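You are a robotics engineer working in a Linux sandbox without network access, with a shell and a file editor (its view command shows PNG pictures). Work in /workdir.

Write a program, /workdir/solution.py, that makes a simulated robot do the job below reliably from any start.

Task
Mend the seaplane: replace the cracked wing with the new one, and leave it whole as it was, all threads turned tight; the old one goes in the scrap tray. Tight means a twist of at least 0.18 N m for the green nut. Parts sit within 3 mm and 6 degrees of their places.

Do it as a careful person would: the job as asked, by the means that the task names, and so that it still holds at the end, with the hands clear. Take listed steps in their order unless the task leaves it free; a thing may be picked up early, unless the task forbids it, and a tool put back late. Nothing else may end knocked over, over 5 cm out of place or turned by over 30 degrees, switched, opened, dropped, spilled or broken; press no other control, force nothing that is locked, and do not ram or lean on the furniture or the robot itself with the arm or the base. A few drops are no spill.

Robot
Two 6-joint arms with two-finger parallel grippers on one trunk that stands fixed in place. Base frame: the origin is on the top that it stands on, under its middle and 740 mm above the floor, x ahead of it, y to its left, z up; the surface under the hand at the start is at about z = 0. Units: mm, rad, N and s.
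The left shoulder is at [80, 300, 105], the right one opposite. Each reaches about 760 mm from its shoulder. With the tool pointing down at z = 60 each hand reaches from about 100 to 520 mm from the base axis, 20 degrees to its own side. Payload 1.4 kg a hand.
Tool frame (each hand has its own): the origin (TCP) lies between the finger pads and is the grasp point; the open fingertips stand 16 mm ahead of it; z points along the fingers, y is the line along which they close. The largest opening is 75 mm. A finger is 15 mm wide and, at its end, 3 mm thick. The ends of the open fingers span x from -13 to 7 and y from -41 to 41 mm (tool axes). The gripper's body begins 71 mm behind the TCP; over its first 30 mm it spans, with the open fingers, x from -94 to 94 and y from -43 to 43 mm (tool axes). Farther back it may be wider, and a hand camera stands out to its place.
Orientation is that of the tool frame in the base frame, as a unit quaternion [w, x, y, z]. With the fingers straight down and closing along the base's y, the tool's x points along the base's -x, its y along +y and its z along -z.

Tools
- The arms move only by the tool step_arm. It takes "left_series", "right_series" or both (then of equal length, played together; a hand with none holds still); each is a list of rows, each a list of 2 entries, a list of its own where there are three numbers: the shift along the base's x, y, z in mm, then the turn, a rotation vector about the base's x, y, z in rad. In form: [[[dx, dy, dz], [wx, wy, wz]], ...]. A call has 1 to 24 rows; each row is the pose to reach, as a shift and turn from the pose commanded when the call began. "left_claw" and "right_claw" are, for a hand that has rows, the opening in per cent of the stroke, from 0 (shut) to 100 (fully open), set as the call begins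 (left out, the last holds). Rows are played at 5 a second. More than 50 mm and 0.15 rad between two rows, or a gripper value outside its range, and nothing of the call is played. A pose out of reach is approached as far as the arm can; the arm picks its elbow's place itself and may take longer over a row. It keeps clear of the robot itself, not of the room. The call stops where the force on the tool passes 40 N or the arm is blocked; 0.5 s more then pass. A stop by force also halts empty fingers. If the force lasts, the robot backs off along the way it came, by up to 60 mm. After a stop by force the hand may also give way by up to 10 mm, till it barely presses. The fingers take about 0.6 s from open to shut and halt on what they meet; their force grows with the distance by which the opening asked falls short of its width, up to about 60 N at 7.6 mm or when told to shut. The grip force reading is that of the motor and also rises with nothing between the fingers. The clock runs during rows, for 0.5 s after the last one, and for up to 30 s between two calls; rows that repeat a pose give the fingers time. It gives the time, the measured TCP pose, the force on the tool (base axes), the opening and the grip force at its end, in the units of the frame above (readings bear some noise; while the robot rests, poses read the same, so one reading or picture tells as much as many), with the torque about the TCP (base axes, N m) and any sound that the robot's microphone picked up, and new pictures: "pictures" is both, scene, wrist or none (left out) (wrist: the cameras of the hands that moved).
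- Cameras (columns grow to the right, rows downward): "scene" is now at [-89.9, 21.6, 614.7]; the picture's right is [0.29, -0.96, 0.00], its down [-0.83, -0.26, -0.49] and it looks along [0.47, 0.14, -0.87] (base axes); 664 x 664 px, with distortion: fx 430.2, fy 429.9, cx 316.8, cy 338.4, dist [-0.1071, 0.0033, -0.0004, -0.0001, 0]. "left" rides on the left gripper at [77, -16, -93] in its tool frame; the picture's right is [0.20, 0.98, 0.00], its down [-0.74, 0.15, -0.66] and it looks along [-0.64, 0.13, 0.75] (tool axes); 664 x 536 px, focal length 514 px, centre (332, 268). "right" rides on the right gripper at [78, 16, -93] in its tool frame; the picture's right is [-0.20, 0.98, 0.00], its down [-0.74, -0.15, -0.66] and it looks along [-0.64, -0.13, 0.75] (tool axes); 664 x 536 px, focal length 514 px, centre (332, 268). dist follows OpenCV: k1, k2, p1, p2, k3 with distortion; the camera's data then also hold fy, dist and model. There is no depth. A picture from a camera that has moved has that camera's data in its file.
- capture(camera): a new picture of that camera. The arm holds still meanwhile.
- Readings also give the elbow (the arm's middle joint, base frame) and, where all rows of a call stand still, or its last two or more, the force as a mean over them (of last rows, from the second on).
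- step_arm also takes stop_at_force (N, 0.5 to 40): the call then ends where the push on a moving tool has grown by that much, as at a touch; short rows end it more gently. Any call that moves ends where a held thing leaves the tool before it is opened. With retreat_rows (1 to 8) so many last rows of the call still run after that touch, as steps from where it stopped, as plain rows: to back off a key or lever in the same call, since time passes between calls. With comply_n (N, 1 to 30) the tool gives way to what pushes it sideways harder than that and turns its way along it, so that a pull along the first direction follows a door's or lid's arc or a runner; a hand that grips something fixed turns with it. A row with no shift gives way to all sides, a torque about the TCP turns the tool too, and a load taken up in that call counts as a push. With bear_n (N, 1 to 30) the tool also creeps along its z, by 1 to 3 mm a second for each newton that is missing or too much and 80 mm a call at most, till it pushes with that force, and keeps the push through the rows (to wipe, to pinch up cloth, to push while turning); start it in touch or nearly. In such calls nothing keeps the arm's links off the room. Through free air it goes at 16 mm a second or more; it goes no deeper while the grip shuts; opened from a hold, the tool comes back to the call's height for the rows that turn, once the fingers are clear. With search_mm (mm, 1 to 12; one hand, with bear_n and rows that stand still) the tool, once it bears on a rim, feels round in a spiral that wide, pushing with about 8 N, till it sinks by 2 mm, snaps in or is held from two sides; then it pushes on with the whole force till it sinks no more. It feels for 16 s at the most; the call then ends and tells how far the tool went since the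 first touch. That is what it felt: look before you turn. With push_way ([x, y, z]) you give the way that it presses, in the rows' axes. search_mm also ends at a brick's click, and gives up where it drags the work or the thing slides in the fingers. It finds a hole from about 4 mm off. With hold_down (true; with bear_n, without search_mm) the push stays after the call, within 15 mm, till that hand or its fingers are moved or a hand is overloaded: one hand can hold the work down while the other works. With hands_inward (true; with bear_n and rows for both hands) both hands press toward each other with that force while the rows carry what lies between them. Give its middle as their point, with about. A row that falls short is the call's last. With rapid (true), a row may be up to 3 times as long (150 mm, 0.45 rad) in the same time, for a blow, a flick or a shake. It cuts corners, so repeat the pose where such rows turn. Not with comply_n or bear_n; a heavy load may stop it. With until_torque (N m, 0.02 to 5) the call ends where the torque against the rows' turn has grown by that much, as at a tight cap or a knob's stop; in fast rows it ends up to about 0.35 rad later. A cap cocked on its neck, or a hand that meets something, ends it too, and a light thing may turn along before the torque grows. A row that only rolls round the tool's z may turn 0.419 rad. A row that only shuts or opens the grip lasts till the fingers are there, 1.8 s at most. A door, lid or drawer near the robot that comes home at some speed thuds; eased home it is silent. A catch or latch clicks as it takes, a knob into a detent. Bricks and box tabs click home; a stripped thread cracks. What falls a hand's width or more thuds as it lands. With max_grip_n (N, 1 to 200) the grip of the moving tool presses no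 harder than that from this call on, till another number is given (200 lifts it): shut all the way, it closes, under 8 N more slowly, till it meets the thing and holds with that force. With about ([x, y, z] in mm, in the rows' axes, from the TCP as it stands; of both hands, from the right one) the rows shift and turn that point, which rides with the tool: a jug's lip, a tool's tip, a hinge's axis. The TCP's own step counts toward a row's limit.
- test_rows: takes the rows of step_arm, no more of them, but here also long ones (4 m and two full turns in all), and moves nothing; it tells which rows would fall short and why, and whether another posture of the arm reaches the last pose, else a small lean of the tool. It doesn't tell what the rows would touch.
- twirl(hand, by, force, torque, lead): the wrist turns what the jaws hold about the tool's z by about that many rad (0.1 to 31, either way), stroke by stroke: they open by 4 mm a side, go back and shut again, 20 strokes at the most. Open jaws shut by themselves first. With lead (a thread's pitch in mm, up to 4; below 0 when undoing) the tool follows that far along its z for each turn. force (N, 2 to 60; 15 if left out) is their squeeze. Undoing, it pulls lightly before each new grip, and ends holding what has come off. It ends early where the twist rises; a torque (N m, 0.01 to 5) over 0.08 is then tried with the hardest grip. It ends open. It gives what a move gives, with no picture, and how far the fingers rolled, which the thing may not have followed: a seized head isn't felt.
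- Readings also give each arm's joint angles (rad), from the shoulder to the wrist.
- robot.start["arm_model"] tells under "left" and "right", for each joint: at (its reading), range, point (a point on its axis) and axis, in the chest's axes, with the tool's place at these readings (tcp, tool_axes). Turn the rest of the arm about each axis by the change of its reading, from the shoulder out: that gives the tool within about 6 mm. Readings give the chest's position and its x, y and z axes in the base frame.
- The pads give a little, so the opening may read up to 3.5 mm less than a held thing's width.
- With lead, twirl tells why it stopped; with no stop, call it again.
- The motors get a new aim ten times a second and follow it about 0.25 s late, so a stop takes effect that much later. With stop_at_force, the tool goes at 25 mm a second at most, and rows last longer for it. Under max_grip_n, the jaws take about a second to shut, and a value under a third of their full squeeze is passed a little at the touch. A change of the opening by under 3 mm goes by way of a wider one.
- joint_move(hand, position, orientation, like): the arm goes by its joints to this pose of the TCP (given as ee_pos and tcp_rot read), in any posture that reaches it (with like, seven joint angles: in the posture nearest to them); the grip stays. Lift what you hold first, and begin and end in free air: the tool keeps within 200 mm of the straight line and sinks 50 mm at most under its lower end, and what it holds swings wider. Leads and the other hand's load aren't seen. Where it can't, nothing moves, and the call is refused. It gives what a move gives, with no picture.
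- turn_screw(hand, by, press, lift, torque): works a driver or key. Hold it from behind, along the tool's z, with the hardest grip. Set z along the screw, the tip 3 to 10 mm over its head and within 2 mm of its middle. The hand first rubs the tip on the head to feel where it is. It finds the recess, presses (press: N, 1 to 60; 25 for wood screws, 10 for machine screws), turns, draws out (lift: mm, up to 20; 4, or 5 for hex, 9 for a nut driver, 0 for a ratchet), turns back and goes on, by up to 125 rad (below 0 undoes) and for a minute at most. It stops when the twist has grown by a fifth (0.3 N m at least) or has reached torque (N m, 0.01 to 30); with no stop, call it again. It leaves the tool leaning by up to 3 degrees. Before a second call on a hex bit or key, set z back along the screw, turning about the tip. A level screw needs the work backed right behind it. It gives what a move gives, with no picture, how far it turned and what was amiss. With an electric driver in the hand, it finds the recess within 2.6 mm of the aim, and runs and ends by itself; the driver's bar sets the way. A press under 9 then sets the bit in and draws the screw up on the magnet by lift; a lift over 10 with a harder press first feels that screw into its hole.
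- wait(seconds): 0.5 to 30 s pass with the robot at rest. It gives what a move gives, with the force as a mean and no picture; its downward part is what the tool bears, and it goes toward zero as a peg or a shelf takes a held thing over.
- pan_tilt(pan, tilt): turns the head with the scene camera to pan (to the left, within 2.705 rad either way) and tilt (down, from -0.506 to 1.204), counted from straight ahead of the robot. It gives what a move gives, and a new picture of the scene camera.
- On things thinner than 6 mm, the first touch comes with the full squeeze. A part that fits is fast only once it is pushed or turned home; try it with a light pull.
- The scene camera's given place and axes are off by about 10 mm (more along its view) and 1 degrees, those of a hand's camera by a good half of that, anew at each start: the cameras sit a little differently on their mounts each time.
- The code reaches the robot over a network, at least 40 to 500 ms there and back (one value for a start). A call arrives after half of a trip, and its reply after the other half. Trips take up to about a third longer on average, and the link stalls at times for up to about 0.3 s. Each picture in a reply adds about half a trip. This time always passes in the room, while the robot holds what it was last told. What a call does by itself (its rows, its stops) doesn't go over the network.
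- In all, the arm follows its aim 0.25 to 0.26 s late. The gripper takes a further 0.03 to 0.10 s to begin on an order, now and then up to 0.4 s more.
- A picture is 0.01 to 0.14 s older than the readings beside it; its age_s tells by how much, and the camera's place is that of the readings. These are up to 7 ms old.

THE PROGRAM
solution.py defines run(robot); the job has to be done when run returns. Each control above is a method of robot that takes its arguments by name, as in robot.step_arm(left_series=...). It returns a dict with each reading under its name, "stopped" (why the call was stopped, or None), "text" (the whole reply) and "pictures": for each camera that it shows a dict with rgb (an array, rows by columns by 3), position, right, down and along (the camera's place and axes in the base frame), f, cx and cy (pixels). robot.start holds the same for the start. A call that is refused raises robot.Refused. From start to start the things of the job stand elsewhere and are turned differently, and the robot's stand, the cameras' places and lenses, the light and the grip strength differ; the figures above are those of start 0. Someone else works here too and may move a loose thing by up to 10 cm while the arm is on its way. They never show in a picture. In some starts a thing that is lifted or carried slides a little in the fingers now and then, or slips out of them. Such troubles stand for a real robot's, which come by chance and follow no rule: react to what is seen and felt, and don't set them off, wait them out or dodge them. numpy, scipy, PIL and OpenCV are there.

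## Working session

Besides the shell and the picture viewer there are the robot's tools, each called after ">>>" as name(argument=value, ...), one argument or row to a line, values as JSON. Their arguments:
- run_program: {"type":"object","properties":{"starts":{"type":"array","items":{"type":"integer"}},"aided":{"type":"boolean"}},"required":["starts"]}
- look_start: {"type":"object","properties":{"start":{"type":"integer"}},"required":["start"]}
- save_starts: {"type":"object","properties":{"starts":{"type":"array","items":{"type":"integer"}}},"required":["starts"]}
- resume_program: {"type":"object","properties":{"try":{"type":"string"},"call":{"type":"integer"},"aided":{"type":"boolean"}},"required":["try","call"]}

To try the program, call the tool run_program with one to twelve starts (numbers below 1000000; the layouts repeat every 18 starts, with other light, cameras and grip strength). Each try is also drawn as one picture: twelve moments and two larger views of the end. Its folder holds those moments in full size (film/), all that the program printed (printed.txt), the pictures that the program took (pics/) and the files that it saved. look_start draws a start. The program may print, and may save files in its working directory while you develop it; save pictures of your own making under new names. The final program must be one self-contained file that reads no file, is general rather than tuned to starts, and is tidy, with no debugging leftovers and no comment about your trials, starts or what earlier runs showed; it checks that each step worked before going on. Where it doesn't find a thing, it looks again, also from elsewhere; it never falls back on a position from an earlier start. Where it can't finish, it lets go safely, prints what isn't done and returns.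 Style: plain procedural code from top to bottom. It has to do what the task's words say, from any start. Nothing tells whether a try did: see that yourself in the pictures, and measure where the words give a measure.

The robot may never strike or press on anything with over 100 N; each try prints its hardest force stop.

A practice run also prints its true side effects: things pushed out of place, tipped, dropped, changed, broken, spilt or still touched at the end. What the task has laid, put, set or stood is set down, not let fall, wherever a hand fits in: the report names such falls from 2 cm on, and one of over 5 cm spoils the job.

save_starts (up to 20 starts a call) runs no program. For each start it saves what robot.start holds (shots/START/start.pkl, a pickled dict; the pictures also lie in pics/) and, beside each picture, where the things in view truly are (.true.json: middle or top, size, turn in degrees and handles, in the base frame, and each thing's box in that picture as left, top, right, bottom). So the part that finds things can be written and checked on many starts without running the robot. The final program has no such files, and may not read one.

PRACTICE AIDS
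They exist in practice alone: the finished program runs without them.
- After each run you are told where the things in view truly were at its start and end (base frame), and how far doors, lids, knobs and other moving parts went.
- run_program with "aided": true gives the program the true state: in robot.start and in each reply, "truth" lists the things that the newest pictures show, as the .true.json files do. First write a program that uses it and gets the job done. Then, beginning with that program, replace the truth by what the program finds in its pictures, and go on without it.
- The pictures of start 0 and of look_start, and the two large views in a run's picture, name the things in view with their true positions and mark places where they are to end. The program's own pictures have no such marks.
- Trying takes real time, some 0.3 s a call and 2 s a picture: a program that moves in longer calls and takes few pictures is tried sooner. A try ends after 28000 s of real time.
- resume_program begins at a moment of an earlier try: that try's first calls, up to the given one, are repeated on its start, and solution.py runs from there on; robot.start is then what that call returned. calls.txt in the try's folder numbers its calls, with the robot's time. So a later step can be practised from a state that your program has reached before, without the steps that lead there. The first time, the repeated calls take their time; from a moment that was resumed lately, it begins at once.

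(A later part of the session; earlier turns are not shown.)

```bash
cd /workdir && cat src/60_carry.py
```

```text
# ---------------------------------------------------------------- taking and putting parts

NEARLY_DOWN = 13.0  # a part that has slid in the fingers, or the fingertips, may touch down so much early


def tip_pose(lean, z):
    """The tool with its fingertips' lowest corner at the height z, leaning about the line they close along."""
    return frame(ry(-lean) @ DOWN, (0, 0, z + 5.5 * abs(np.sin(lean)))) @ at(z=-16)


def tip_height(name):
    """How deep the fingertips reach, in the part's frame."""
    return -4.5 if name in NUTS else -2.5


def fallen(name):
    return tilt_of(job.pose[name]) > 55 * DEG


def lying_frame(name):
    """For a part that has fallen over: a frame in it with z upward and y along its holes, and its half height."""
    upward, shape = unit(job.pose[name][2, :3] * [1, 1, 0]), SHAPES[name]
    return frame(np.c_[np.cross([0, 0, 1], upward), [0, 0, 1], upward]), (shape['points'] @ upward + shape['bevel']).max()


def grips(name):
    """The ways to hold a part, as (cost, hand, tool pose in the part's frame), the best first.

    On a part that slopes, the fingers are set uphill, so that the lower one stays off the table.
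    """
    def hold(x, yaw, lean):
        middle = base @ at(x, 0, 0, yaw)
        slope = np.clip(4 * (job.pose[name] @ middle)[2, 1], -1, 1)
        return middle @ at(0, slope * (gape(name) - span(name) - 7) / 2, 2.5 * abs(slope)) @ tip_pose(lean * DEG, tips)

    offsets = [0] if name in NUTS else [0, -12, 12, -30, 30] if name == 'cabin' else [0, -18, 18, -55, 55, -85, 85]
    base, tips, yaws = at(), tip_height(name), np.arange(0, 6.28, symmetry(name)) + 90 * DEG * (name in NUTS)
    if fallen(name):
        base, half = lying_frame(name)
        tips, yaws = half - 11, (0, np.pi)
        offsets = offsets[:1 if half > 30 else None]
    ways = [(abs(lean) + 0.6 * abs(x), hand, hold(x, yaw, lean))
            for x, lean, yaw, hand in product(offsets, range(-36, 37, 6), yaws, HANDS)]
    return sorted(ways, key=lambda way: way[0])


def span(name):
    """A part's width between the fingers."""
    return 2 * height_of(name) if name in job.pose and fallen(name) else THICKNESS[name]


def gape(name):
    return span(name) + (25 if name in NUTS else 17)


def way_out(pose, name):
    """How far a part at this pose must rise to be free."""
    local = inv(job.pose['body']) @ pose
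    if np.hypot(local[0, 3], local[1, 3]) < 40 and local[2, 3] > 70:
        return STUD_TOP + height_of(name) + 9 - local[2, 3]
    return 45.0


def strain(hand, name, pose, hold):
    """The cost of gripping a part at a pose and lifting it; infinite where the hand can't."""
    T = pose @ hold
    top = up(T, way_out(pose, name) + 3)
    free = min(spare(hand, T), spare(hand, top)) / DEG
    if free < -1 or min(spare(hand, T), spare(hand, raised(hand, top, 0))) < 2.5 * DEG:
        return np.inf
    doubt = max(0.0, -apply(pose, SHAPES[name]['points'])[:, 2].min()) + 2 * (tilt_of(pose) > 8 * DEG)
    if clearance(up(T, doubt), *hand_points(gape(name)), [name]) < -1:
        return np.inf
    inward = -SIDE[hand] * motor_angles(hand, T)[0] / DEG
    return 3 * max(0.0, 9 - free) + 0.5 * max(0.0, inward - 60) + 0.03 * np.linalg.norm(T[:3, 3] - foot(hand))


def choose_grip(name, goals, ways):
    """The best of the ways, as (hand, hold), to bring a part from where it is to one of some poses, or None."""
    best, least = None, np.inf
    for cost, hand, hold in ways:
        total = cost + strain(hand, name, job.pose[name], hold) if cost < least else np.inf
        if total < least:
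            total += min((strain(hand, name, goal, hold) for goal in goals), default=0)
            if total < least:
                best, least = (hand, hold), total
    return best


def free_spots(name):
    """Poses on bare table where a part may lie, clear of the work on the plane; the nearest first."""
    corners = shape_points(SHAPES[name])
    corners = corners[corners[:, 2] < 0][::2]
    grid = np.array(list(product(np.arange(110, 560, 20), np.arange(-540, 550, 20), [height_of(name)])))
    spots = []
    for yaw in np.arange(0, 360, 30) * DEG:
        points = grid[:, None] + corners @ rz(yaw).T
        x, y = np.clip((points[..., :2] - [AREA[0], AREA[2]]) / CELL, 0, np.array(job.room.shape[::-1]) - 1).T.astype(int)
        free = job.room[y, x].min(0) > 18
        for plane, (along, radius) in product((job.pose['body'], job.home), ((0, 135), (110, 90))):
            free &= np.linalg.norm(points[..., :2] - apply(plane, [0, along, 0])[:2], axis=2).min(1) > radius
        spots += [at(*place, yaw) for place in grid[free]]
    return sorted(spots, key=lambda spot: np.linalg.norm(spot[:2, 3] - job.pose['body'][:2, 3]))


def choose_spot(hand, name, hold, takers=()):
    """A free spot near the plane where this hand can lay a part down, and one of the takers can grip it."""
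    points, need = hand_points(OPEN)
    best, least = None, np.inf
    for spot in free_spots(name):
        cost, T = 0.1 * np.linalg.norm(spot[:2, 3] - job.pose['body'][:2, 3]), spot @ hold
        if cost > least:
            break
        if spare(hand, up(T, 60)) < 8 * DEG or np.linalg.norm(T[:2, 3] - foot(hand)[:2]) < 190:
            continue
        local = apply(inv(job.pose['body']) @ T, points)
        room = distance(apply(spot, shape_points(SHAPES[name])), [name]).min()
        if room < 18 or (np.hypot(local[:, 0], local[:, 1]) < 160)[local[:, 2] < 160].any():
            continue
        swing, *_, wrist = motor_angles(hand, T) / DEG
        cost += (2 * max(0.0, 36 - room) + 0.05 * abs(wrist - job.arm[hand].angles[5] / DEG)
                 + 0.5 * max(0.0, -SIDE[hand] * swing - 45) + 0.5 * max(0.0, abs(spot[1, 3]) - 470)
                 + 60 * sum(gap(spot, shunned)[0] < 80 for shunned in job.shunned))
        if cost < least:
            cost += strain(hand, name, up(spot, NEARLY_DOWN), hold)
            cost += 2 * max(0.0, 30 - clearance(up(T, 130), points, need, [name]))
        if cost < least:
            cost += min((strain(taker, name, spot, way) for _, taker, way in takers), default=0)
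        if cost < least:
            best, least = spot, cost
    if best is None:
        raise Stuck(f'there is no free spot for the {name}')
    return best


def look_at(hand, name, doubt):
    """Note from a new picture where a part is; gives how far off its noted pose was."""
    before, view = job.pose[name], hand_view(hand)
    if not (follow_plane(view, doubt) if name in job.on_plane else sight_part(view, name, doubt)):
        raise Lost(name)
    far, angle = gap(before, job.pose[name])
    off = far + 40 * (tilt_of(inv(before) @ job.pose[name]) if name in NUTS else angle)
    if off > 16 and name not in job.on_plane:
        raise Lost(name)
    return off


def close_on(hand, name, force=40):
    """Shut the jaws; tells whether they hold the part squarely."""
    arm = job.arm[hand]
    set_jaws(hand, 0, touching=True, max_grip_n=force)
    arm.grip = inv(where(hand)) @ job.pose[name]
    arm.grip[1, 3] = 0
    arm.span = span(name)
    return -4.0 < arm.width - arm.span < 1.5


def release(hand, width, strained=False):
    """Open the fingers, after easing off if the arm was pressing or pulling."""
    job.arm[hand].load = None
    if strained:
        glide(hand, where(hand), 4.0, touching=True)
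    set_jaws(hand, width)


def let_go(hand, name, rise):
    """Open the jaws and lift the hand; a finger that lies under the part is drawn out first."""
    under = abs(where(hand)[2, 1]) > 0.5
    release(hand, job.arm[hand].width + 7 if under else gape(name), gap(where(hand), aimed(hand))[0] > 4.5)
    if under:
        glide(hand, where(hand) @ at(z=-30), 4.0)
    back_off(hand, rise)


def grasp(name, goals, ways):
    """Grip a part so that it can be brought to one of the goals. Gives the hand, or None if no grip will do."""
    for _ in range(5):
        choice = choose_grip(name, goals(), ways)
        if choice is None:
            return None
        hand, hold = choice
        high = STUD_TOP + 12 - job.pose[name][2, 3] - tip_height(name) if name in job.on_plane else 50
        travel(hand, raised(hand, job.pose[name] @ hold, high), gape(name), look=True)
        if look_at(hand, name, 7) > 12:
            continue
        glide(hand, up(job.pose[name] @ hold, height_of(name) - tip_height(name) + 5), 10.0, look=True)
        if look_at(hand, name, 3) < 4:
            T = job.pose[name] @ hold
            glide(hand, T, 4.0)
            settle(hand, T, 1.0, 3)
            if gap(where(hand), T)[0] < 3 and close_on(hand, name):
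                return hand
            set_jaws(hand, gape(name))
        back_off(hand, high)
    raise Stuck(f'the {name} could not be gripped')


def take(name, goals, ways):
    """Grip a part for one of the goals and lift it free. Gives the hand, or None if no grip will do."""
    for _ in range(4):
        hand = grasp(name, goals, ways)
        if hand is None or lift_free(hand, name, way_out(job.pose[name], name)):
            return hand
        let_go(hand, name, 40)
    raise Stuck(f'the {name} does not come free')


def plane_hangs(hand):
    """Whether a new picture shows the plane drawn up from the table."""
    plane = sight_plane(hand_view(hand), 5, 0.03)
    return plane is not None and (tilt_of(plane.pose) > 1.5 * DEG or plane.pose[2, 3] > 3)


def lift_free(hand, name, rise):
    """Lift a gripped part straight up; if it sticks to something, set it back. Tells whether the part is free."""
    arm, pose, on_plane = job.arm[hand], job.pose[name], job.on_plane
    start, arm.load = pose @ inv(arm.grip), name
    job.on_plane = [part for part in on_plane if part != name]
    for height in np.linspace(9, rise, 1 + int(np.ceil((rise - 9) / (18 if name in on_plane else 50)))):
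        glide(hand, raised(hand, start, height), 4.0 if name in on_plane else 8.0, touching=True)
        if where(hand)[2, 3] < start[2, 3] + height - 5.5:
            break
    else:
        if name not in NUTS or pose[2, 3] < SEATED - 3 or not plane_hangs(hand):
            return True
    glide(hand, start, 3.0, touching=True)
    arm.load, job.pose[name], job.on_plane = None, pose, on_plane
    return False


def check_grip(hand, view):
    """Note from a picture how the part sits in the fingers now; it may have slid between their pads."""
    arm = job.arm[hand]
    name, hiding, across = arm.load, others([arm.load]), np.abs(inv(arm.grip)[:3, 1])
    best, worth = None, -1
    for doubt, x, z, tilt in [(3, 0, 0, 0), *product([6], (0, -8, 8), (0, -8, 8), (0, -0.13, 0.13))]:
        guess = where(hand) @ frame(ry(tilt), (x, 0, z)) @ arm.grip
        spread = np.r_[doubt - (doubt - 0.7) * across, (0.04 if name in NUTS else 0.02) + doubt * 0.012 * across]
        found = fit(view, [(SHAPES[name], at())], guess, spread, hiding, reach_for(view, guess[:3, 3], 3))
        if found.count * found.share > worth:
            best, worth = found, 1.1 * found.count * found.share
        if best.share > 0.7:
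            break
    if best.share > 0.55:
        job.pose[name], arm.grip = best.pose, inv(where(hand)) @ best.pose
    return best.share > 0.55


def lower(hand, goal, heights):
    """Bring the held part down over its goal through these heights, until it is blocked; tells whether it is down."""
    grip = job.arm[hand].grip
    T = goal @ inv(grip)
    for height in heights:
        drop = aimed(hand)[2, 3] - T[2, 3] - height
        stopped = glide(hand, raised(hand, T, height), max(2.0, drop / 4), touching=True)
        above = (where(hand) @ grip)[2, 3] - goal[2, 3]
        if stopped or above > max(height, 0) + 4:
            break
    return above < NEARLY_DOWN


def lay_down(hand, spot, posture=at()):
    """Set the held part down in this posture at a level spot and let go; tells whether it lies there."""
    arm, goal = job.arm[hand], spot @ posture
    name = arm.load
    travel(hand, up(goal, 45) @ inv(arm.grip), look=True)
    check_grip(hand, hand_view(hand))
    if not lower(hand, goal, (30, 18, 6, -2)):
        back_off(hand, 45)
        return False
    job.pose[name] = spot
    let_go(hand, name, 35)
    look_at(hand, name, 4)
    return True


def line_up(hand, place, gap_below):
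    """Hold the part just over the studs' tips, in line with them; gives its goal, or None."""
    arm = job.arm[hand]
    name = arm.load
    high = STUD_TOP + height_of(name) - place[2, 3]
    travel(hand, raised(hand, job.pose['body'] @ place @ inv(arm.grip), high + gap_below + 3), look=True)
    for _ in range(5):
        view = hand_view(hand)
        before = job.pose['body'] @ place @ inv(arm.grip)
        if not check_grip(hand, view):
            return None
        if not follow_plane(view):
            refind_plane(name)
            return None
        T = job.pose['body'] @ place @ inv(arm.grip)
        far, angle = gap(before, T)
        if spare(hand, T) < 0 or spare(hand, raised(hand, T, high + gap_below)) < 0:
            return None
        if far > 10:
            travel(hand, raised(hand, T, high + gap_below + 3))
        else:
            settle(hand, raised(hand, T, high + gap_below), 0.8, 4)
        if far < 1.5 and angle < 2 * DEG:
            return job.pose['body'] @ place
    return None


def slide_on(hand, place):
    """Lower the held part over the two studs and let go; tells whether it went down."""
    arm = job.arm[hand]
    name = arm.load
    high = STUD_TOP + height_of(name) - place[2, 3]
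    for aside in ((0, 0), (0, 0), (1.5, 0), (-1.5, 0), (0, 1.5), (0, -1.5)):
        goal = line_up(hand, place, 6)
        if goal is None:
            continue
        heights = [high + 3.5, high + 1, high - 2, high - 6, *np.arange(high - 13, 5, -13), 2, -2]
        if lower(hand, goal @ at(*aside), heights):
            job.pose[name] = goal
            job.on_plane.append(name)
            let_go(hand, name, 30)
            return True
        glide(hand, raised(hand, goal @ inv(arm.grip), high + 9), 5.0)
    return False


def recover(name):
    """Lift the hands clear, and find the plane and a lost part again."""
    for hand, arm in job.arm.items():
        if not arm.parked:
            release(hand, max(arm.width, gape(name)))
            back_off(hand, 40)
    last = job.pose.pop(name) if name in job.pose and name not in job.on_plane else job.pose.get(name)
    near_studs = last is None or np.linalg.norm(last[:2, 3] - job.pose['body'][:2, 3]) < 70
    refind_plane(name)
    if name in job.on_plane:
        job.on_plane.remove(name)
        del job.pose[name]
    if not (near_studs and find_on_studs(name)):
        locate(name, [] if last is None else [last])
        if last is not None:
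            job.pose[name] = nearest_turn(name, job.pose[name], last)
        x, y, z = (inv(job.pose['body'] @ PLACES[name]) @ job.pose[name])[:3, 3]
        if name in NUTS and np.hypot(x, y) < 4 and z > -3:
            job.pose[name] = job.pose['body'] @ seat(name)
            job.on_plane.append(name)


def top_part():
    return max((name for name in job.on_plane if name not in NUTS), key=lambda name: PLACES[name][2, 3])


def slide_plane(goal):
    """Slide the plane over the table to a pose, holding it by its topmost part."""
    name = top_part()
    hand = grasp(name, lambda: [goal @ seat(name)], grips(name))
    if hand is None:
        raise Stuck('the seaplane is out of reach')
    glide(hand, goal @ seat(name) @ inv(job.arm[hand].grip), 4.0, touching=True)
    put_plane(where(hand) @ job.arm[hand].grip @ inv(job.pose[name]) @ job.pose['body'])
    release(hand, gape(name), strained=True)
    back_off(hand, 35)
    look_at(hand, name, 7)


def room_for(name):
    """The nearest pose to which the plane can be slid so that a hand gets at a part beside it."""
    def uncovers(pose):
        put_plane(pose)
        choice = choose_grip(name, [], grips(name))
        put_plane(here)
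        return choice is not None

    def room(pose):
        return distance(apply(pose, points), job.on_plane).min()

    here, handle = job.pose['body'], top_part()
    points = np.vstack([apply(PLACES[part], SHAPES[part]['points'][::3]) for part in job.on_plane])
    least = min(10, room(here) - 2)
    moves = product((30, 60, 90, 120, 150), (0, -20, 20, -40, 40, -60, 60), np.arange(0, 360, 30) * DEG)
    for far, yaw, way in sorted(moves, key=lambda move: move[0] + 1.5 * abs(move[1])):
        goal = at(far * np.cos(way), far * np.sin(way)) @ here @ at(yaw=yaw * DEG)
        if (handle != 'body' and all(room(blend(here, goal, share)) > least for share in np.linspace(1, 0.1, 10))
                and uncovers(blend(here, goal, 0.8)) and uncovers(goal)
                and choose_grip(handle, [goal @ seat(handle)], grips(handle))):
            return goal
    raise Stuck(f'the {name} is out of reach')


def fetch_out(name):
    """Slide the plane away from a part that no hand gets at, lay the part elsewhere, and slide the plane back."""
    stood = job.pose['body']
    slide_plane(room_for(name))
    put_aside(take_for(name, list, grips(name)))
    slide_plane(stood)


def keep_trying(name, done, attempt):
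    """Repeat an attempt on a part until its aim is reached; a part that is lost or has fallen over is seen to."""
    lost, stuck = name not in job.pose, False
    for _ in range(12):
        try:
            if lost:
                recover(name)
            lost = False
            if done():
                return
            if name not in job.on_plane and choose_grip(name, [], grips(name)) is None:
                fetch_out(name)
            elif fallen(name):
                put_aside(take_for(name, list, grips(name)))
            else:
                attempt()
        except Lost:
            lost = True
        except Stuck:
            if stuck or any(arm.load for arm in job.arm.values()):
                raise
            lost = stuck = True
    if lost or not done():
        raise Stuck(f'the work on the {name} did not succeed')


def tipping_posture(name):
    """The pose, relative to lying flat, in which a fallen part is set on an edge so that it tips upright."""
    (lie, half), roll, height = lying_frame(name), 55 * DEG, height_of(name)
    yaw = -yaw_of(frame(rx(90 * DEG)) @ inv(lie))
    return at(z=half * np.cos(roll) + height * np.sin(roll) - height, yaw=yaw) @ frame(rx(roll)) @ inv(lie)


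def put_aside(hand, takers=()):
    """Lay the held part flat on a free spot of the table."""
    arm = job.arm[hand]
    name = arm.load
    posture = tipping_posture(name) if abs(arm.grip[1, 2]) > 0.7 else at()
    for _ in range(3):
        note_bare_table(scene_view(0.6 * SIDE[hand]))
        spot = choose_spot(hand, name, posture @ inv(arm.grip), takers)
        if lay_down(hand, spot, posture):
            return
        job.shunned.append(spot)
    raise Stuck(f'the {name} could not be laid down')


def lies_free(name):
    """Whether a part lies flat on the table, clear of the plane and of the tray."""
    pose = job.pose[name]
    return (name not in job.on_plane and tilt_of(pose) < 8 * DEG and pose[2, 3] < height_of(name) + 7
            and np.linalg.norm(pose[:2, 3] - job.pose['body'][:2, 3]) > 135 and not in_tray(name))


def take_off(name):
    """Take a part off the plane and lay it on the table."""
    def attempt():
        if name in NUTS and name in job.on_plane:
            put_aside(unscrew(name))
        else:
            put_aside(take_for(name, list, grips(name)))

    keep_trying(name, lambda: lies_free(name), attempt)


def take_for(name, goals, ways):
    """Take a part in one of these ways for one of the goals, first laying it elsewhere if need be."""
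    hand = take(name, goals, ways)
    if hand is None:
        hand = take(name, list, grips(name))
        if hand is not None:
            put_aside(hand, [(cost, taker, hold) for cost, taker, hold in ways
                             if min((strain(taker, name, goal, hold) for goal in goals()), default=0) < np.inf][:12])
            hand = take(name, goals, ways)
    if hand is None:
        raise Stuck(f'the {name} is out of reach')
    return hand


def easiest(hand, goals):
    arm = job.arm[hand]
    return min(goals, key=lambda goal: strain(hand, arm.load, goal, inv(arm.grip)))


def in_tray(name):
    x, y, z = np.abs(apply(inv(job.pose['tray']) @ job.pose[name], shape_points(SHAPES[name]))).max(0)
    return x < 160 and y < 55 and z < 12 + 2 * height_of(name)


def scrap(name):
    """Lay a part in the tray."""
    def goals():
        return [job.pose['tray'] @ at(0, 0, 4 + height_of(name), yaw) for yaw in (0, np.pi)]

    def attempt():
        hand = take_for(name, goals, grips(name))
        if not lay_down(hand, easiest(hand, goals())):
            put_aside(hand)
        find_tray()

    find_tray()
    keep_trying(name, lambda: in_tray(name), attempt)


def put_on(name):
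    """Bring a part to its place on the studs. After a miss, another way of holding it is preferred."""
    missed = []

    def goals():
        return [job.pose['body'] @ PLACES[name] @ at(yaw=yaw) for yaw in (0, np.pi)[:1 + (name == 'new wing')]]

    def misses(hand, hold):
        return sum(hand == other and np.less(gap(hold @ grip, at()), (25, 1)).all() for other, grip in missed)

    def attempt():
        ways = [(cost + 40 * misses(hand, hold), hand, hold) for cost, hand, hold in grips(name)]
        hand = take_for(name, goals, sorted(ways, key=lambda way: way[0]))
        if not slide_on(hand, inv(job.pose['body']) @ easiest(hand, goals())):
            missed.append((hand, job.arm[hand].grip))
            put_aside(hand)
        elif not sight_on_studs(hand_view(hand), name):
            raise Lost(name)

    keep_trying(name, lambda: name in job.on_plane, attempt)
```

```bash
cd /workdir && cat src/70_nuts.py src/80_run.py dev/hook.py dev/drop.py dev/ed.py
```

```text
# ---------------------------------------------------------------- the nuts

PITCH = 2.0
PRESS = 13.0  # N; borne down on so hard, the plane turns on the table only at well over the twist asked
TIGHT = 0.25  # N m; the least reading that counts as tight, over the 0.18 asked because the reading is rough
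UTMOST = 0.55  # N m; the reading at which to stop even though the plane stands fast


def nut_hold(nut, yaw, lean):
    """The tool on a nut, turned to this yaw about it."""
    return at(*nut[:3, 3], yaw) @ tip_pose(lean, tip_height(NUTS[0]))


def roll_range(hand, nut, lean):
    """The least and greatest yaw of the longest turn that the arm can make about a nut."""
    yaws = np.arctan2(*(nut[:3, 3] - foot(hand))[1::-1]) + np.arange(-130, 131, 4) * DEG
    best, first = (yaws[0], yaws[0]), None
    for yaw in yaws:
        if spare(hand, nut_hold(nut, yaw, lean)) < 3 * DEG:
            first = None
        else:
            first = yaw if first is None else first
            best = max(best, (first, yaw), key=np.ptp)
    return best


def choose_turner(name):
    """The hand and lean that make the longest strokes on a nut at the top of its stud."""
    nut = level(job.pose['body'] @ PLACES[name], FREE + 2)

    def worth(choice):
        hand, lean = choice
        stroke = 60 * min(3, (np.ptp(roll_range(hand, nut, lean)) / DEG - 4) // 60)
        if np.ptp(roll_range(hand, up(nut, 8), lean)) < 70 * DEG:
            return -np.inf
        return stroke - 4.5 * abs(lean) / DEG - 0.1 * np.linalg.norm(nut[:3, 3] - foot(hand))

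    return max(((hand, lean * DEG) for hand in HANDS for lean in (0, 4, 8, 12, 16, 20, 25)), key=worth)


def next_stroke(hand, nut, lean, way):
    """The yaw at which to grip a nut's flats for a turn this way, and how far the arm can then turn."""
    low, high = roll_range(hand, up(nut, 1), lean)
    begin, end = (low, high) if way > 0 else (high, low)
    yaw = begin + way * (way * (yaw_of(nut) + 30 * DEG - begin) % (60 * DEG))
    return yaw, way * (end - yaw)


def roll_path(hand, name, goal, angle, step=0.14):
    """Motor angles that turn the tool about a nut's axis by this angle, so that it ends at the goal."""
    def turned(T, by):
        axis = at(*apply(T @ inv(goal), job.pose[name][:3, 3]))
        return axis @ at(yaw=by) @ inv(axis) @ T

    start, unturned = aimed(hand), turned(goal, -angle)
    return [motor_angles(hand, turned(blend(start, unturned, share), angle * share))
            for share in np.linspace(0, 1, int(abs(angle) / step) + 2)[1:]]


def look_at_nut(hand, name):
    if not sight_on_studs(hand_view(hand), name):
        raise Lost(name)


def reach_nut(hand, name, lean, way):
    """Bring the open fingers down round a nut that is on its stud."""
    for _ in range(4):
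        before = job.pose[name]
        T = nut_hold(before, next_stroke(hand, before, lean, way)[0], lean)
        travel(hand, raised(hand, T, FREE + 22 - before[2, 3]), gape(name), look=True)
        look_at_nut(hand, name)
        if gap(before, job.pose[name])[0] < 8:
            if not glide(hand, frame(T[:3, :3], T[:3, 3] + job.pose[name][:3, 3] - before[:3, 3]), 6.0):
                return
            back_off(hand, 26)
    raise Lost(name)


def grip_nut(hand, name, lean, way, force=25):
    """Turn the open fingers back round a nut and shut them on its flats; gives how far they can turn it."""
    def roll_back(look):
        yaw, ahead = next_stroke(hand, job.pose[name], lean, way)
        T = nut_hold(job.pose[name], yaw, lean)
        angle = motor_angles(hand, T)[5] - job.arm[hand].aim[5]
        angle += wrap(yaw_of(T) - yaw_of(aimed(hand)) - angle)
        if look or abs(angle) > 5 * DEG:
            path = roll_path(hand, name, T, angle, 0.25)
            play_rows(hand, path + path[-1:] * 2, gape(name), look=look, rapid=True)
        return T, ahead

    for _ in range(3):
        roll_back(True)
        look_at_nut(hand, name)
        T, ahead = roll_back(False)
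        settle(hand, T, 1.0, 3)
        if close_on(hand, name, force):
            return ahead
        set_jaws(hand, gape(name))
    raise Lost(name)


def turn_nut(hand, name, angle, press=0.0):
    """Turn the gripped nut along its thread, and meanwhile draw the plane back toward where it stood."""
    nut = job.pose[name]
    homeward = (job.home @ PLACES[name])[:2, 3] - nut[:2, 3]
    homeward *= min(1.0, 4.0 / max(np.linalg.norm(homeward), 0.1)) * abs(angle) / np.pi * (not press)
    z = np.clip(nut[2, 3] + PITCH * angle / (2 * np.pi), SEATED, FREE)
    job.pose[name] = at(*(nut[:2, 3] + homeward), z, yaw_of(nut) + angle)
    T = up(job.pose[name] @ inv(job.arm[hand].grip), -press)
    play_rows(hand, roll_path(hand, name, T, angle), touching=True)


def unscrew(name):
    """Turn a nut off its stud; gives the hand that then holds it."""
    hand, lean = choose_turner(name)
    reach_nut(hand, name, lean, 1)
    for _ in range(45):
        ahead = grip_nut(hand, name, lean, 1)
        left = (FREE - job.pose[name][2, 3]) / PITCH * 2 * np.pi
        turn_nut(hand, name, min(ahead, np.pi, max(left, 0) + 120 * DEG))
        if job.pose[name][2, 3] > FREE - 1.1 and lift_free(hand, name, 9):
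            back_off(hand, 12)
            return hand
        release(hand, gape(name))
    raise Stuck(f'the {name} does not come off')


def start_thread(name):
    """Fetch a nut, set it on its stud and turn it until the thread holds it. Gives the hand and its lean."""
    hand, lean = choose_turner(name)
    arm, hold = job.arm[hand], at(yaw=90 * DEG) @ tip_pose(lean, tip_height(name))
    take_for(name, list, [(0, hand, at(yaw=k * 60 * DEG) @ hold) for k in range(6)])
    for aside in ((0, 0), (0, 0), (1, 0), (-1, 0), (0, 1), (0, -1)):
        top = level(job.pose['body'] @ PLACES[name], FREE)
        yaw = roll_range(hand, up(top, 9), lean)[1] - 6 * DEG
        place = inv(job.pose['body']) @ level(nut_hold(top, yaw, lean) @ arm.grip, FREE)
        place[:2, 3] = PLACES[name][:2, 3] + aside
        goal = line_up(hand, place, 4)
        if goal is None:
            continue
        lower(hand, goal, (-3,))
        job.pose[name] = goal
        turn_nut(hand, name, -min(np.pi, yaw - roll_range(hand, top, lean)[0]), press=3)
        T = where(hand)
        glide(hand, up(T, 5), 2.0, touching=True)
        if where(hand)[2, 3] < T[2, 3] + 2.5:
            job.on_plane.append(name)
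            release(hand, gape(name), strained=True)
            return hand, lean
        back_off(hand, 10)
    put_aside(hand)
    raise Lost(name)


def twist_on_nut(hand):
    """The twist that the fingers put on the nut, by two reckonings of which the lesser counts (N m)."""
    force, moment = np.array(job.now[hand + '_force']), job.now[hand + '_moment'][2]
    return min(moment, moment + np.cross(where(hand)[:3, 0] * WRIST_TO_TCP[0] / 1000, force)[2])


def bear_and_turn(hand, name, lean):
    """Bear down on a nut and make one stroke in small steps; tells whether it has become tight."""
    arm, step = job.arm[hand], 9 * DEG
    ahead = grip_nut(hand, name, lean, -1, force=200)
    nut, yaws, twists, tight = job.pose[name], [], [], False
    play_rows(hand, [pressing(hand, nut @ inv(arm.grip), PRESS * k / 4) for k in (1, 2, 3)], touching=True)
    for turned in np.arange(0, ahead, step):
        play_rows(hand, [pressing(hand, nut @ at(yaw=-turned) @ inv(arm.grip), PRESS)], touching=True, look=True)
        twists.append(twist_on_nut(hand))
        height = max(SEATED, nut[2, 3] - PITCH * turned / (2 * np.pi))
        job.pose[name] = held = level(where(hand) @ arm.grip, height)
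        seen = follow_plane(hand_view(hand), 7, 0.01, [name])
        job.pose[name] = held
        yaws.append(yaw_of(job.pose['body']))
        dragged = wrap(yaws[-3:][0] - yaws[-1])
        tight = (dragged > 5 * DEG and max(twists[-2:]) > TIGHT) or min(twists[-2:]) > UTMOST
        if tight or not seen or dragged > 1.4 * step:
            break
    release(hand, gape(name), strained=True)
    return tight


def screw_on(name):
    """Bring a nut onto its stud, if it is not there, and turn it down until it all but touches the wing."""
    def is_down():
        return name in job.on_plane and job.pose[name][2, 3] < SEATED + 0.8

    def attempt():
        if name in job.on_plane:
            hand, lean = choose_turner(name)
            reach_nut(hand, name, lean, -1)
        else:
            hand, lean = start_thread(name)
        for strokes in range(45):
            if is_down():
                break
            if strokes > 2 and job.pose[name][2, 3] > FREE - 1.0:
                put_aside(unscrew(name))
                return
            ahead = grip_nut(hand, name, lean, -1)
            left = (job.pose[name][2, 3] - SEATED - 0.5) / PITCH * 2 * np.pi
            turn_nut(hand, name, -np.clip(left, 0, min(ahead, np.pi)))
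            release(hand, gape(name))
        back_off(hand, 30)

    keep_trying(name, is_down, attempt)


def straighten(ahead, within):
    """Slide the plane to where it stood, or turned `ahead` of that by what the tightening will turn it back."""
    name = 'yellow wing'

    def is_straight():
        far, angle = gap(job.pose['body'], job.home @ at(yaw=ahead))
        return name in job.on_plane and far < 25 and angle < within

    try:
        keep_trying(name, is_straight, lambda: slide_plane(job.home @ at(yaw=ahead)))
    except Stuck:
        put_on(name)


def tighten(name):
    """Turn a nut home until it is tight, and note how it then stands."""
    def attempt():
        screw_on(name)
        hand, lean = choose_turner(name)
        reach_nut(hand, name, lean, -1)
        tight = any(bear_and_turn(hand, name, lean) for _ in range(5))
        back_off(hand, 30)
        look_at_nut(hand, name)
        if tight and job.pose[name][2, 3] < SEATED + 0.8:
            job.tight[name] = yaw_of(seat(name))

    keep_trying(name, lambda: name in job.tight, attempt)


def check_nuts():
    """Look whether each nut still stands as it did when it was tight, and if not tighten it again."""
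    for name in NUTS:
        if not find_on_studs(name) or wrap(yaw_of(seat(name)) - job.tight[name], symmetry(name)) > 5 * DEG:
            del job.tight[name]
            tighten(name)


# ---------------------------------------------------------------- the job

def begin(robot):
    job.robot, job.scene_mount = robot, at()
    job.arm = {hand: SimpleNamespace(offsets=np.zeros(6), stand=at(), angles=np.zeros(6), ahead=np.zeros(6), width=OPEN,
                                     mount=usual_mount(hand), mount_by_fingers=usual_mount(hand),
                                     parked=True, load=None, grip=None, span=None) for hand in HANDS}
    job.pose, job.tight = {'robot': at()}, {}
    job.on_plane = [name for name in PLACES if name != 'new wing']
    job.bare, job.shunned = np.uint8(0), []
    take_in(dict(robot.start, pictures={}))
    for arm in job.arm.values():
        arm.aim = arm.angles


def take_apart(name):
    """Take a part off. One that falls where no hand gets at it is left until the wings are out of the way."""
    try:
        take_off(name)
    except Stuck:
        if name in job.on_plane or any(arm.load for arm in job.arm.values()):
            raise


def gather():
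    for name in NUTS + ('yellow wing', 'cabin'):
        take_off(name)


def set_down_here(hand):
    """Lower the held part until it rests on something, and let go."""
    name = job.arm[hand].load
    pose = where(hand) @ job.arm[hand].grip
    height = apply(pose, shape_points(SHAPES[name]))[:, 2].min()
    lower(hand, up(pose, -height), [*np.arange(height - 6, 0, -6), -2])
    let_go(hand, name, 40)


def leave_safely():
    """Put down whatever is held and take the hands out of the way."""
    for hand, arm in job.arm.items():
        for way in (put_aside, set_down_here):
            with suppress(Stuck, Lost):
                if arm.load:
                    way(hand)
        with suppress(Stuck, Lost):
            if not arm.parked:
                release(hand, arm.width + 20, strained=True)
                back_off(hand, 40)
                park(hand)


STEPS = [('find the things', survey),
         ('take off the first nut', take_apart, 'first nut'),
         ('take off the second nut', take_apart, 'second nut'),
         ('take off the yellow wing', take_apart, 'yellow wing'),
         ('take off the cabin', take_apart, 'cabin'),
         ('lay the cracked wing in the scrap tray', scrap, 'cracked wing'),
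         ('have all parts at hand', gather),
         ('put on the new wing', put_on, 'new wing'),
         ('put on the cabin', put_on, 'cabin'),
         ('put on the yellow wing', put_on, 'yellow wing'),
         ('screw on the first nut', screw_on, 'first nut'),
         ('screw on the second nut', screw_on, 'second nut'),
         ('turn the seaplane back', straighten, 12 * DEG, 9 * DEG),
         ('tighten the first nut', tighten, 'first nut'),
         ('tighten the second nut', tighten, 'second nut'),
         ('set the seaplane straight', straighten, 0, 22 * DEG),
         ('check the nuts', check_nuts),
         ('fold the arms away', park_both)]


def run(robot):
    begin(robot)
    for k, (_, step, *what) in enumerate(STEPS):
        try:
            step(*what)
        except Exception as trouble:
            print(f'Stopped: {trouble}. Not done: ' + '; '.join(words for words, *_ in STEPS[k:]) + '.')
            leave_safely()
            return
    print('The seaplane is mended: the new wing is on, both nuts are tight, the cracked wing is in the tray.')


# ---- dev hook
import pickle, time, traceback, os, json
np.set_printoptions(precision=1, suppress=True, linewidth=250)
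STEP = [0]; LOGF = open('log.txt', 'w'); CALLS = []; DRAW = [True]; DEPTH = [0]; LAST = {}; BASE = [0]
def log(*a): print(f'[{BASE[0] + len(CALLS)}]' + ' ' * DEPTH[0], *a, file=LOGF, flush=True)
def D6(T): return untwist(T) * [1, 1, 1, 57.3, 57.3, 57.3]
def P4(T): return np.r_[T[:3, 3], yaw_of(T) / DEG, tilt_of(T) / DEG]
def short(a):
    if isinstance(a, np.ndarray) and a.shape == (4, 4): return str(P4(a))
    if isinstance(a, (float, np.floating)): return f'{a:.2f}'
    if isinstance(a, (tuple, list)): return '(' + ','.join(short(b) for b in a[:8]) + ')'
    if isinstance(a, dict) or callable(a) or isinstance(a, SimpleNamespace): return '.'
    return str(a)
_order = order
def order(tool, **how):
    r = _order(tool, **how)
    CALLS.append((tool, how, {k: v for k, v in r.items() if k != 'pictures'}))
    extra = [l for l in r['text'].split('\n') if not l.startswith(('left_', 'right_', 'chest', 'head', 'time_s', 'truth', 'left joints', 'right joints')) and l.strip() and 'picture' not in l]
    if r.get('stopped') or extra: log('!!', tool, r.get('stopped'), '|', ' '.join(extra)[:300])
    if r.get('pictures') and 'truth' in r:
        now = {}
        for t in r['truth']:
            if 'centre' in t and t['name'] != 'seaplane leaflet': now.setdefault(t['name'], []).append(tuple(int(v) for v in (*t['centre'], t['yaw'], t['tilt'])))
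        ch = {k[:10]: v for k, v in now.items() if LAST.get(k) != v}; LAST.update(now)
        if ch: log('TRUTH', ch)
    return r
_fit = fit; NF = [0]; FITS = []
def named(things): return [(next(k for k, v in {**SHAPES, **FINGERS}.items() if v is s), X) for s, X in things]
def draw_fit(view, group, pose, others=()):
    im = (view['rgb'][:, :, ::-1] * 255).astype(np.uint8).copy(); cam = inv(view['pose'])
    things = [(s, cam @ pose @ X) for s, X in group] + [(s, cam @ X) for s, X in others] + view['fingers']
    for s, X in group:
        _, px, n, paints = outline(view, s, cam @ pose @ X, things)
        if len(px):
            q, ok = find_edges(view, px, n, paints, 3); ok &= np.abs(((q - px) * n).sum(1)) < 1.3
            for u, g in zip(px, ok): cv2.circle(im, tuple((u * 16).astype(int)), 20, (255, 255, 0) if g else (255, 0, 255), -1, cv2.LINE_AA, 4)
    return im
def fit(view, group, guess, spread, others=(), reach=12, play=None):
    f = _fit(view, group, guess, spread, others, reach, play); NF[0] += 1
    log(f'fit#{NF[0]} n{len(group)} r{int(reach)} {f.count}={f.share:.2f} d', D6(inv(guess) @ f.pose))
    FITS.append(dict(n=NF[0], call=len(CALLS) - 1, pose=view['pose'], fingers=named(view['fingers']), group=named(group), guess=guess, spread=spread, others=named(others), reach=reach, play=play, result=f.pose, share=f.share))
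    if DRAW[0]: cv2.imwrite(f'f{NF[0]:03d}.jpg', draw_fit(view, [(s, X) for (s, _), X in zip(group, f.places)], f.pose, others), [1, 80])
    return f
def hand_state(h):
    n = job.now; return f"{h[0]} {P4(where(h))} F{np.array(n[h + '_force'])} Mz {n[h + '_moment'][2]:.2f} w{n[h + '_grip_width']}"
def traced(name, after=None):
    f = globals()[name]
    def g(*a, **k):
        if not after: log(name, *[short(b) for b in a])
        DEPTH[0] += 1
        try: r = f(*a, **k)
        except Exception as e: DEPTH[0] -= 1; log(name, 'RAISED', repr(e)); raise
        DEPTH[0] -= 1
        if after: log(name, '=', short(r), after(*a))
        return r
    globals()[name] = g
def _err(h, goal, *a): return f"{hand_state(h)} err{np.r_[where(h)[:3, 3] - goal[:3, 3], gap(where(h), goal)[1] / DEG]} spare {spare(h, goal) / DEG:.0f}"
for n in 'fetch_out slide_plane grasp bear_and_turn straighten take lay_down line_up slide_on recover locate put_aside reach_nut unscrew start_thread lift_free lower refind_plane take_for'.split():
    if n in globals(): traced(n)
def _rows(h, path, *a): return f"n{len(path)} " + _err(h, true_pose(h, path[-1]))
traced('play_rows', _rows)
for n in 'room_for choose_grip choose_spot choose_turner look_at sight_part plane_hangs find_on_studs check_grip find_furniture'.split(): traced(n, lambda *a: '')
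traced('twist_on_nut', lambda h: f"Fz {job.now[h + '_force'][2]} plane {yaw_of(inv(job.home) @ job.pose['body']) / DEG:.1f}")
traced('close_on', lambda h, *a: hand_state(h)); traced('sight_on_studs', lambda v, n: n in job.pose and f"AT {P4(inv(job.pose['body']) @ job.pose[n])} z {job.pose[n][2, 3]:.2f} drift {P4(inv(job.home) @ job.pose['body'])}")
def checkpoint(name):
    pickle.dump(({k: v for k, v in vars(job).items() if k not in ('robot', 'now')}, BASE[0] + len(CALLS)), open(f'job{name}.pkl', 'wb'))
def restore(robot, path):
    d, BASE[0] = pickle.load(open('/workdir/runs/' + path, 'rb')); vars(job).update(d); job.robot = robot; take_in(dict(robot.start, pictures={}))
RESUME = None; STOP = 99
def run(robot):
    t0 = time.time(); first = 0
    try:
        if RESUME: restore(robot, f'{RESUME[0]}/job{RESUME[1]}.pkl'); first = RESUME[1]
        else: begin(robot)
        for k, (_, step, *what) in list(enumerate(STEPS))[first:STOP]:
            STEP[0] = k; checkpoint(k); log('=====', k, step.__name__, *what, 'sim', job.now['time_s'], 'real', round(time.time() - t0)); DRAW[0] = k > 0
            step(*what)
            if k == 0: log('SURVEY', {n: P4(p) for n, p in job.pose.items() if n in ('body', 'tray', 'leaflet', 'new wing')})
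    except Exception: checkpoint('X'); log(traceback.format_exc()); print('EXC', traceback.format_exc().split('\n')[-2]); leave_safely()
    finally:
        log('END real', round(time.time() - t0), 'cpu', round(time.process_time()), 'sim', job.now['time_s']); pickle.dump(CALLS, open('calls.pkl', 'wb')); pickle.dump(FITS, open('fits.pkl', 'wb'))


# ---- dev: let parts fall on purpose, to practise the recovery
DROPPED = set(); RNG = []; P_DROP = {1: .15, 2: .15, 3: .35, 4: .5, 5: .35, 7: .35, 8: .6, 9: .35, 10: .25, 11: .25}
def maybe_drop(hand):
    if hand is None or STEP[0] in DROPPED: return hand
    if not RNG: RNG.append(np.random.default_rng(int(abs(job.home[0, 3] * 1000))))
    rng = RNG[0]; DROPPED.add(STEP[0]); arm = job.arm[hand]; name = arm.load
    if rng.random() > P_DROP.get(STEP[0], 0): return hand
    pts, need = hand_points(OPEN); car = apply(arm.grip, shape_points(SHAPES[name])); P = where(hand) @ arm.grip
    for _ in range(200):
        a = rng.uniform(0, 6.28); p = job.pose['body'][:2, 3] + rng.uniform(30, 170) * np.array([np.cos(a), np.sin(a)])
        G = at(*p, rng.uniform(120, 175), yaw_of(P) + rng.normal(0, 0.5)) @ twist(np.r_[0, 0, 0, rng.normal(0, 0.15, 2), 0]); T = G @ inv(arm.grip)
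        d = np.r_[rng.normal(0, 22, 2), 0]; T2 = at(*d) @ T
        if all(spare(hand, X) > 5 * DEG and clearance(X, pts, need, [name]) > 12 and clearance(X, car, 0, [name]) > 12 for X in (T, T2)) and p[0] > 140 and (SIDE[hand] * p[1] > -120): break
    else: return hand
    travel(hand, T); log('DROP', name, 'at', P4(inv(job.pose['body']) @ G)); w = arm.width
    job.pose[name] = G; arm.load = None; glide(hand, T2, 15.0, width=w + 20); order('wait', seconds=1.0); arm.load = name
    raise Lost(name)
_take, _unscrew = take, unscrew
def take(*a): return maybe_drop(_take(*a))
def unscrew(*a): return maybe_drop(_unscrew(*a))
import re
def sub(path, old, new, count=1):
    path='/workdir/'+path; s=open(path).read(); assert old in s, (path, old[:60]); open(path,'w').write(s.replace(old,new) if count==0 else s.replace(old,new,count))
def fn(path, name, new):
    path='/workdir/'+path; s=open(path).read()
    i=s.index('\ndef '+name+'(')+1; j=re.search(r'\n\n\n(?=\S)|\n*\Z', s[i:]).start()+i
    open(path,'w').write(s[:i]+new.strip('\n')+s[j:] if new.strip() else s[:i]+s[j:].lstrip('\n'))
H,SH,V,A,S,C,N,R=['src/%s.py'%n for n in '10_head 20_shapes 30_vision 40_arm 50_see 60_carry 70_nuts 80_run'.split()]
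```

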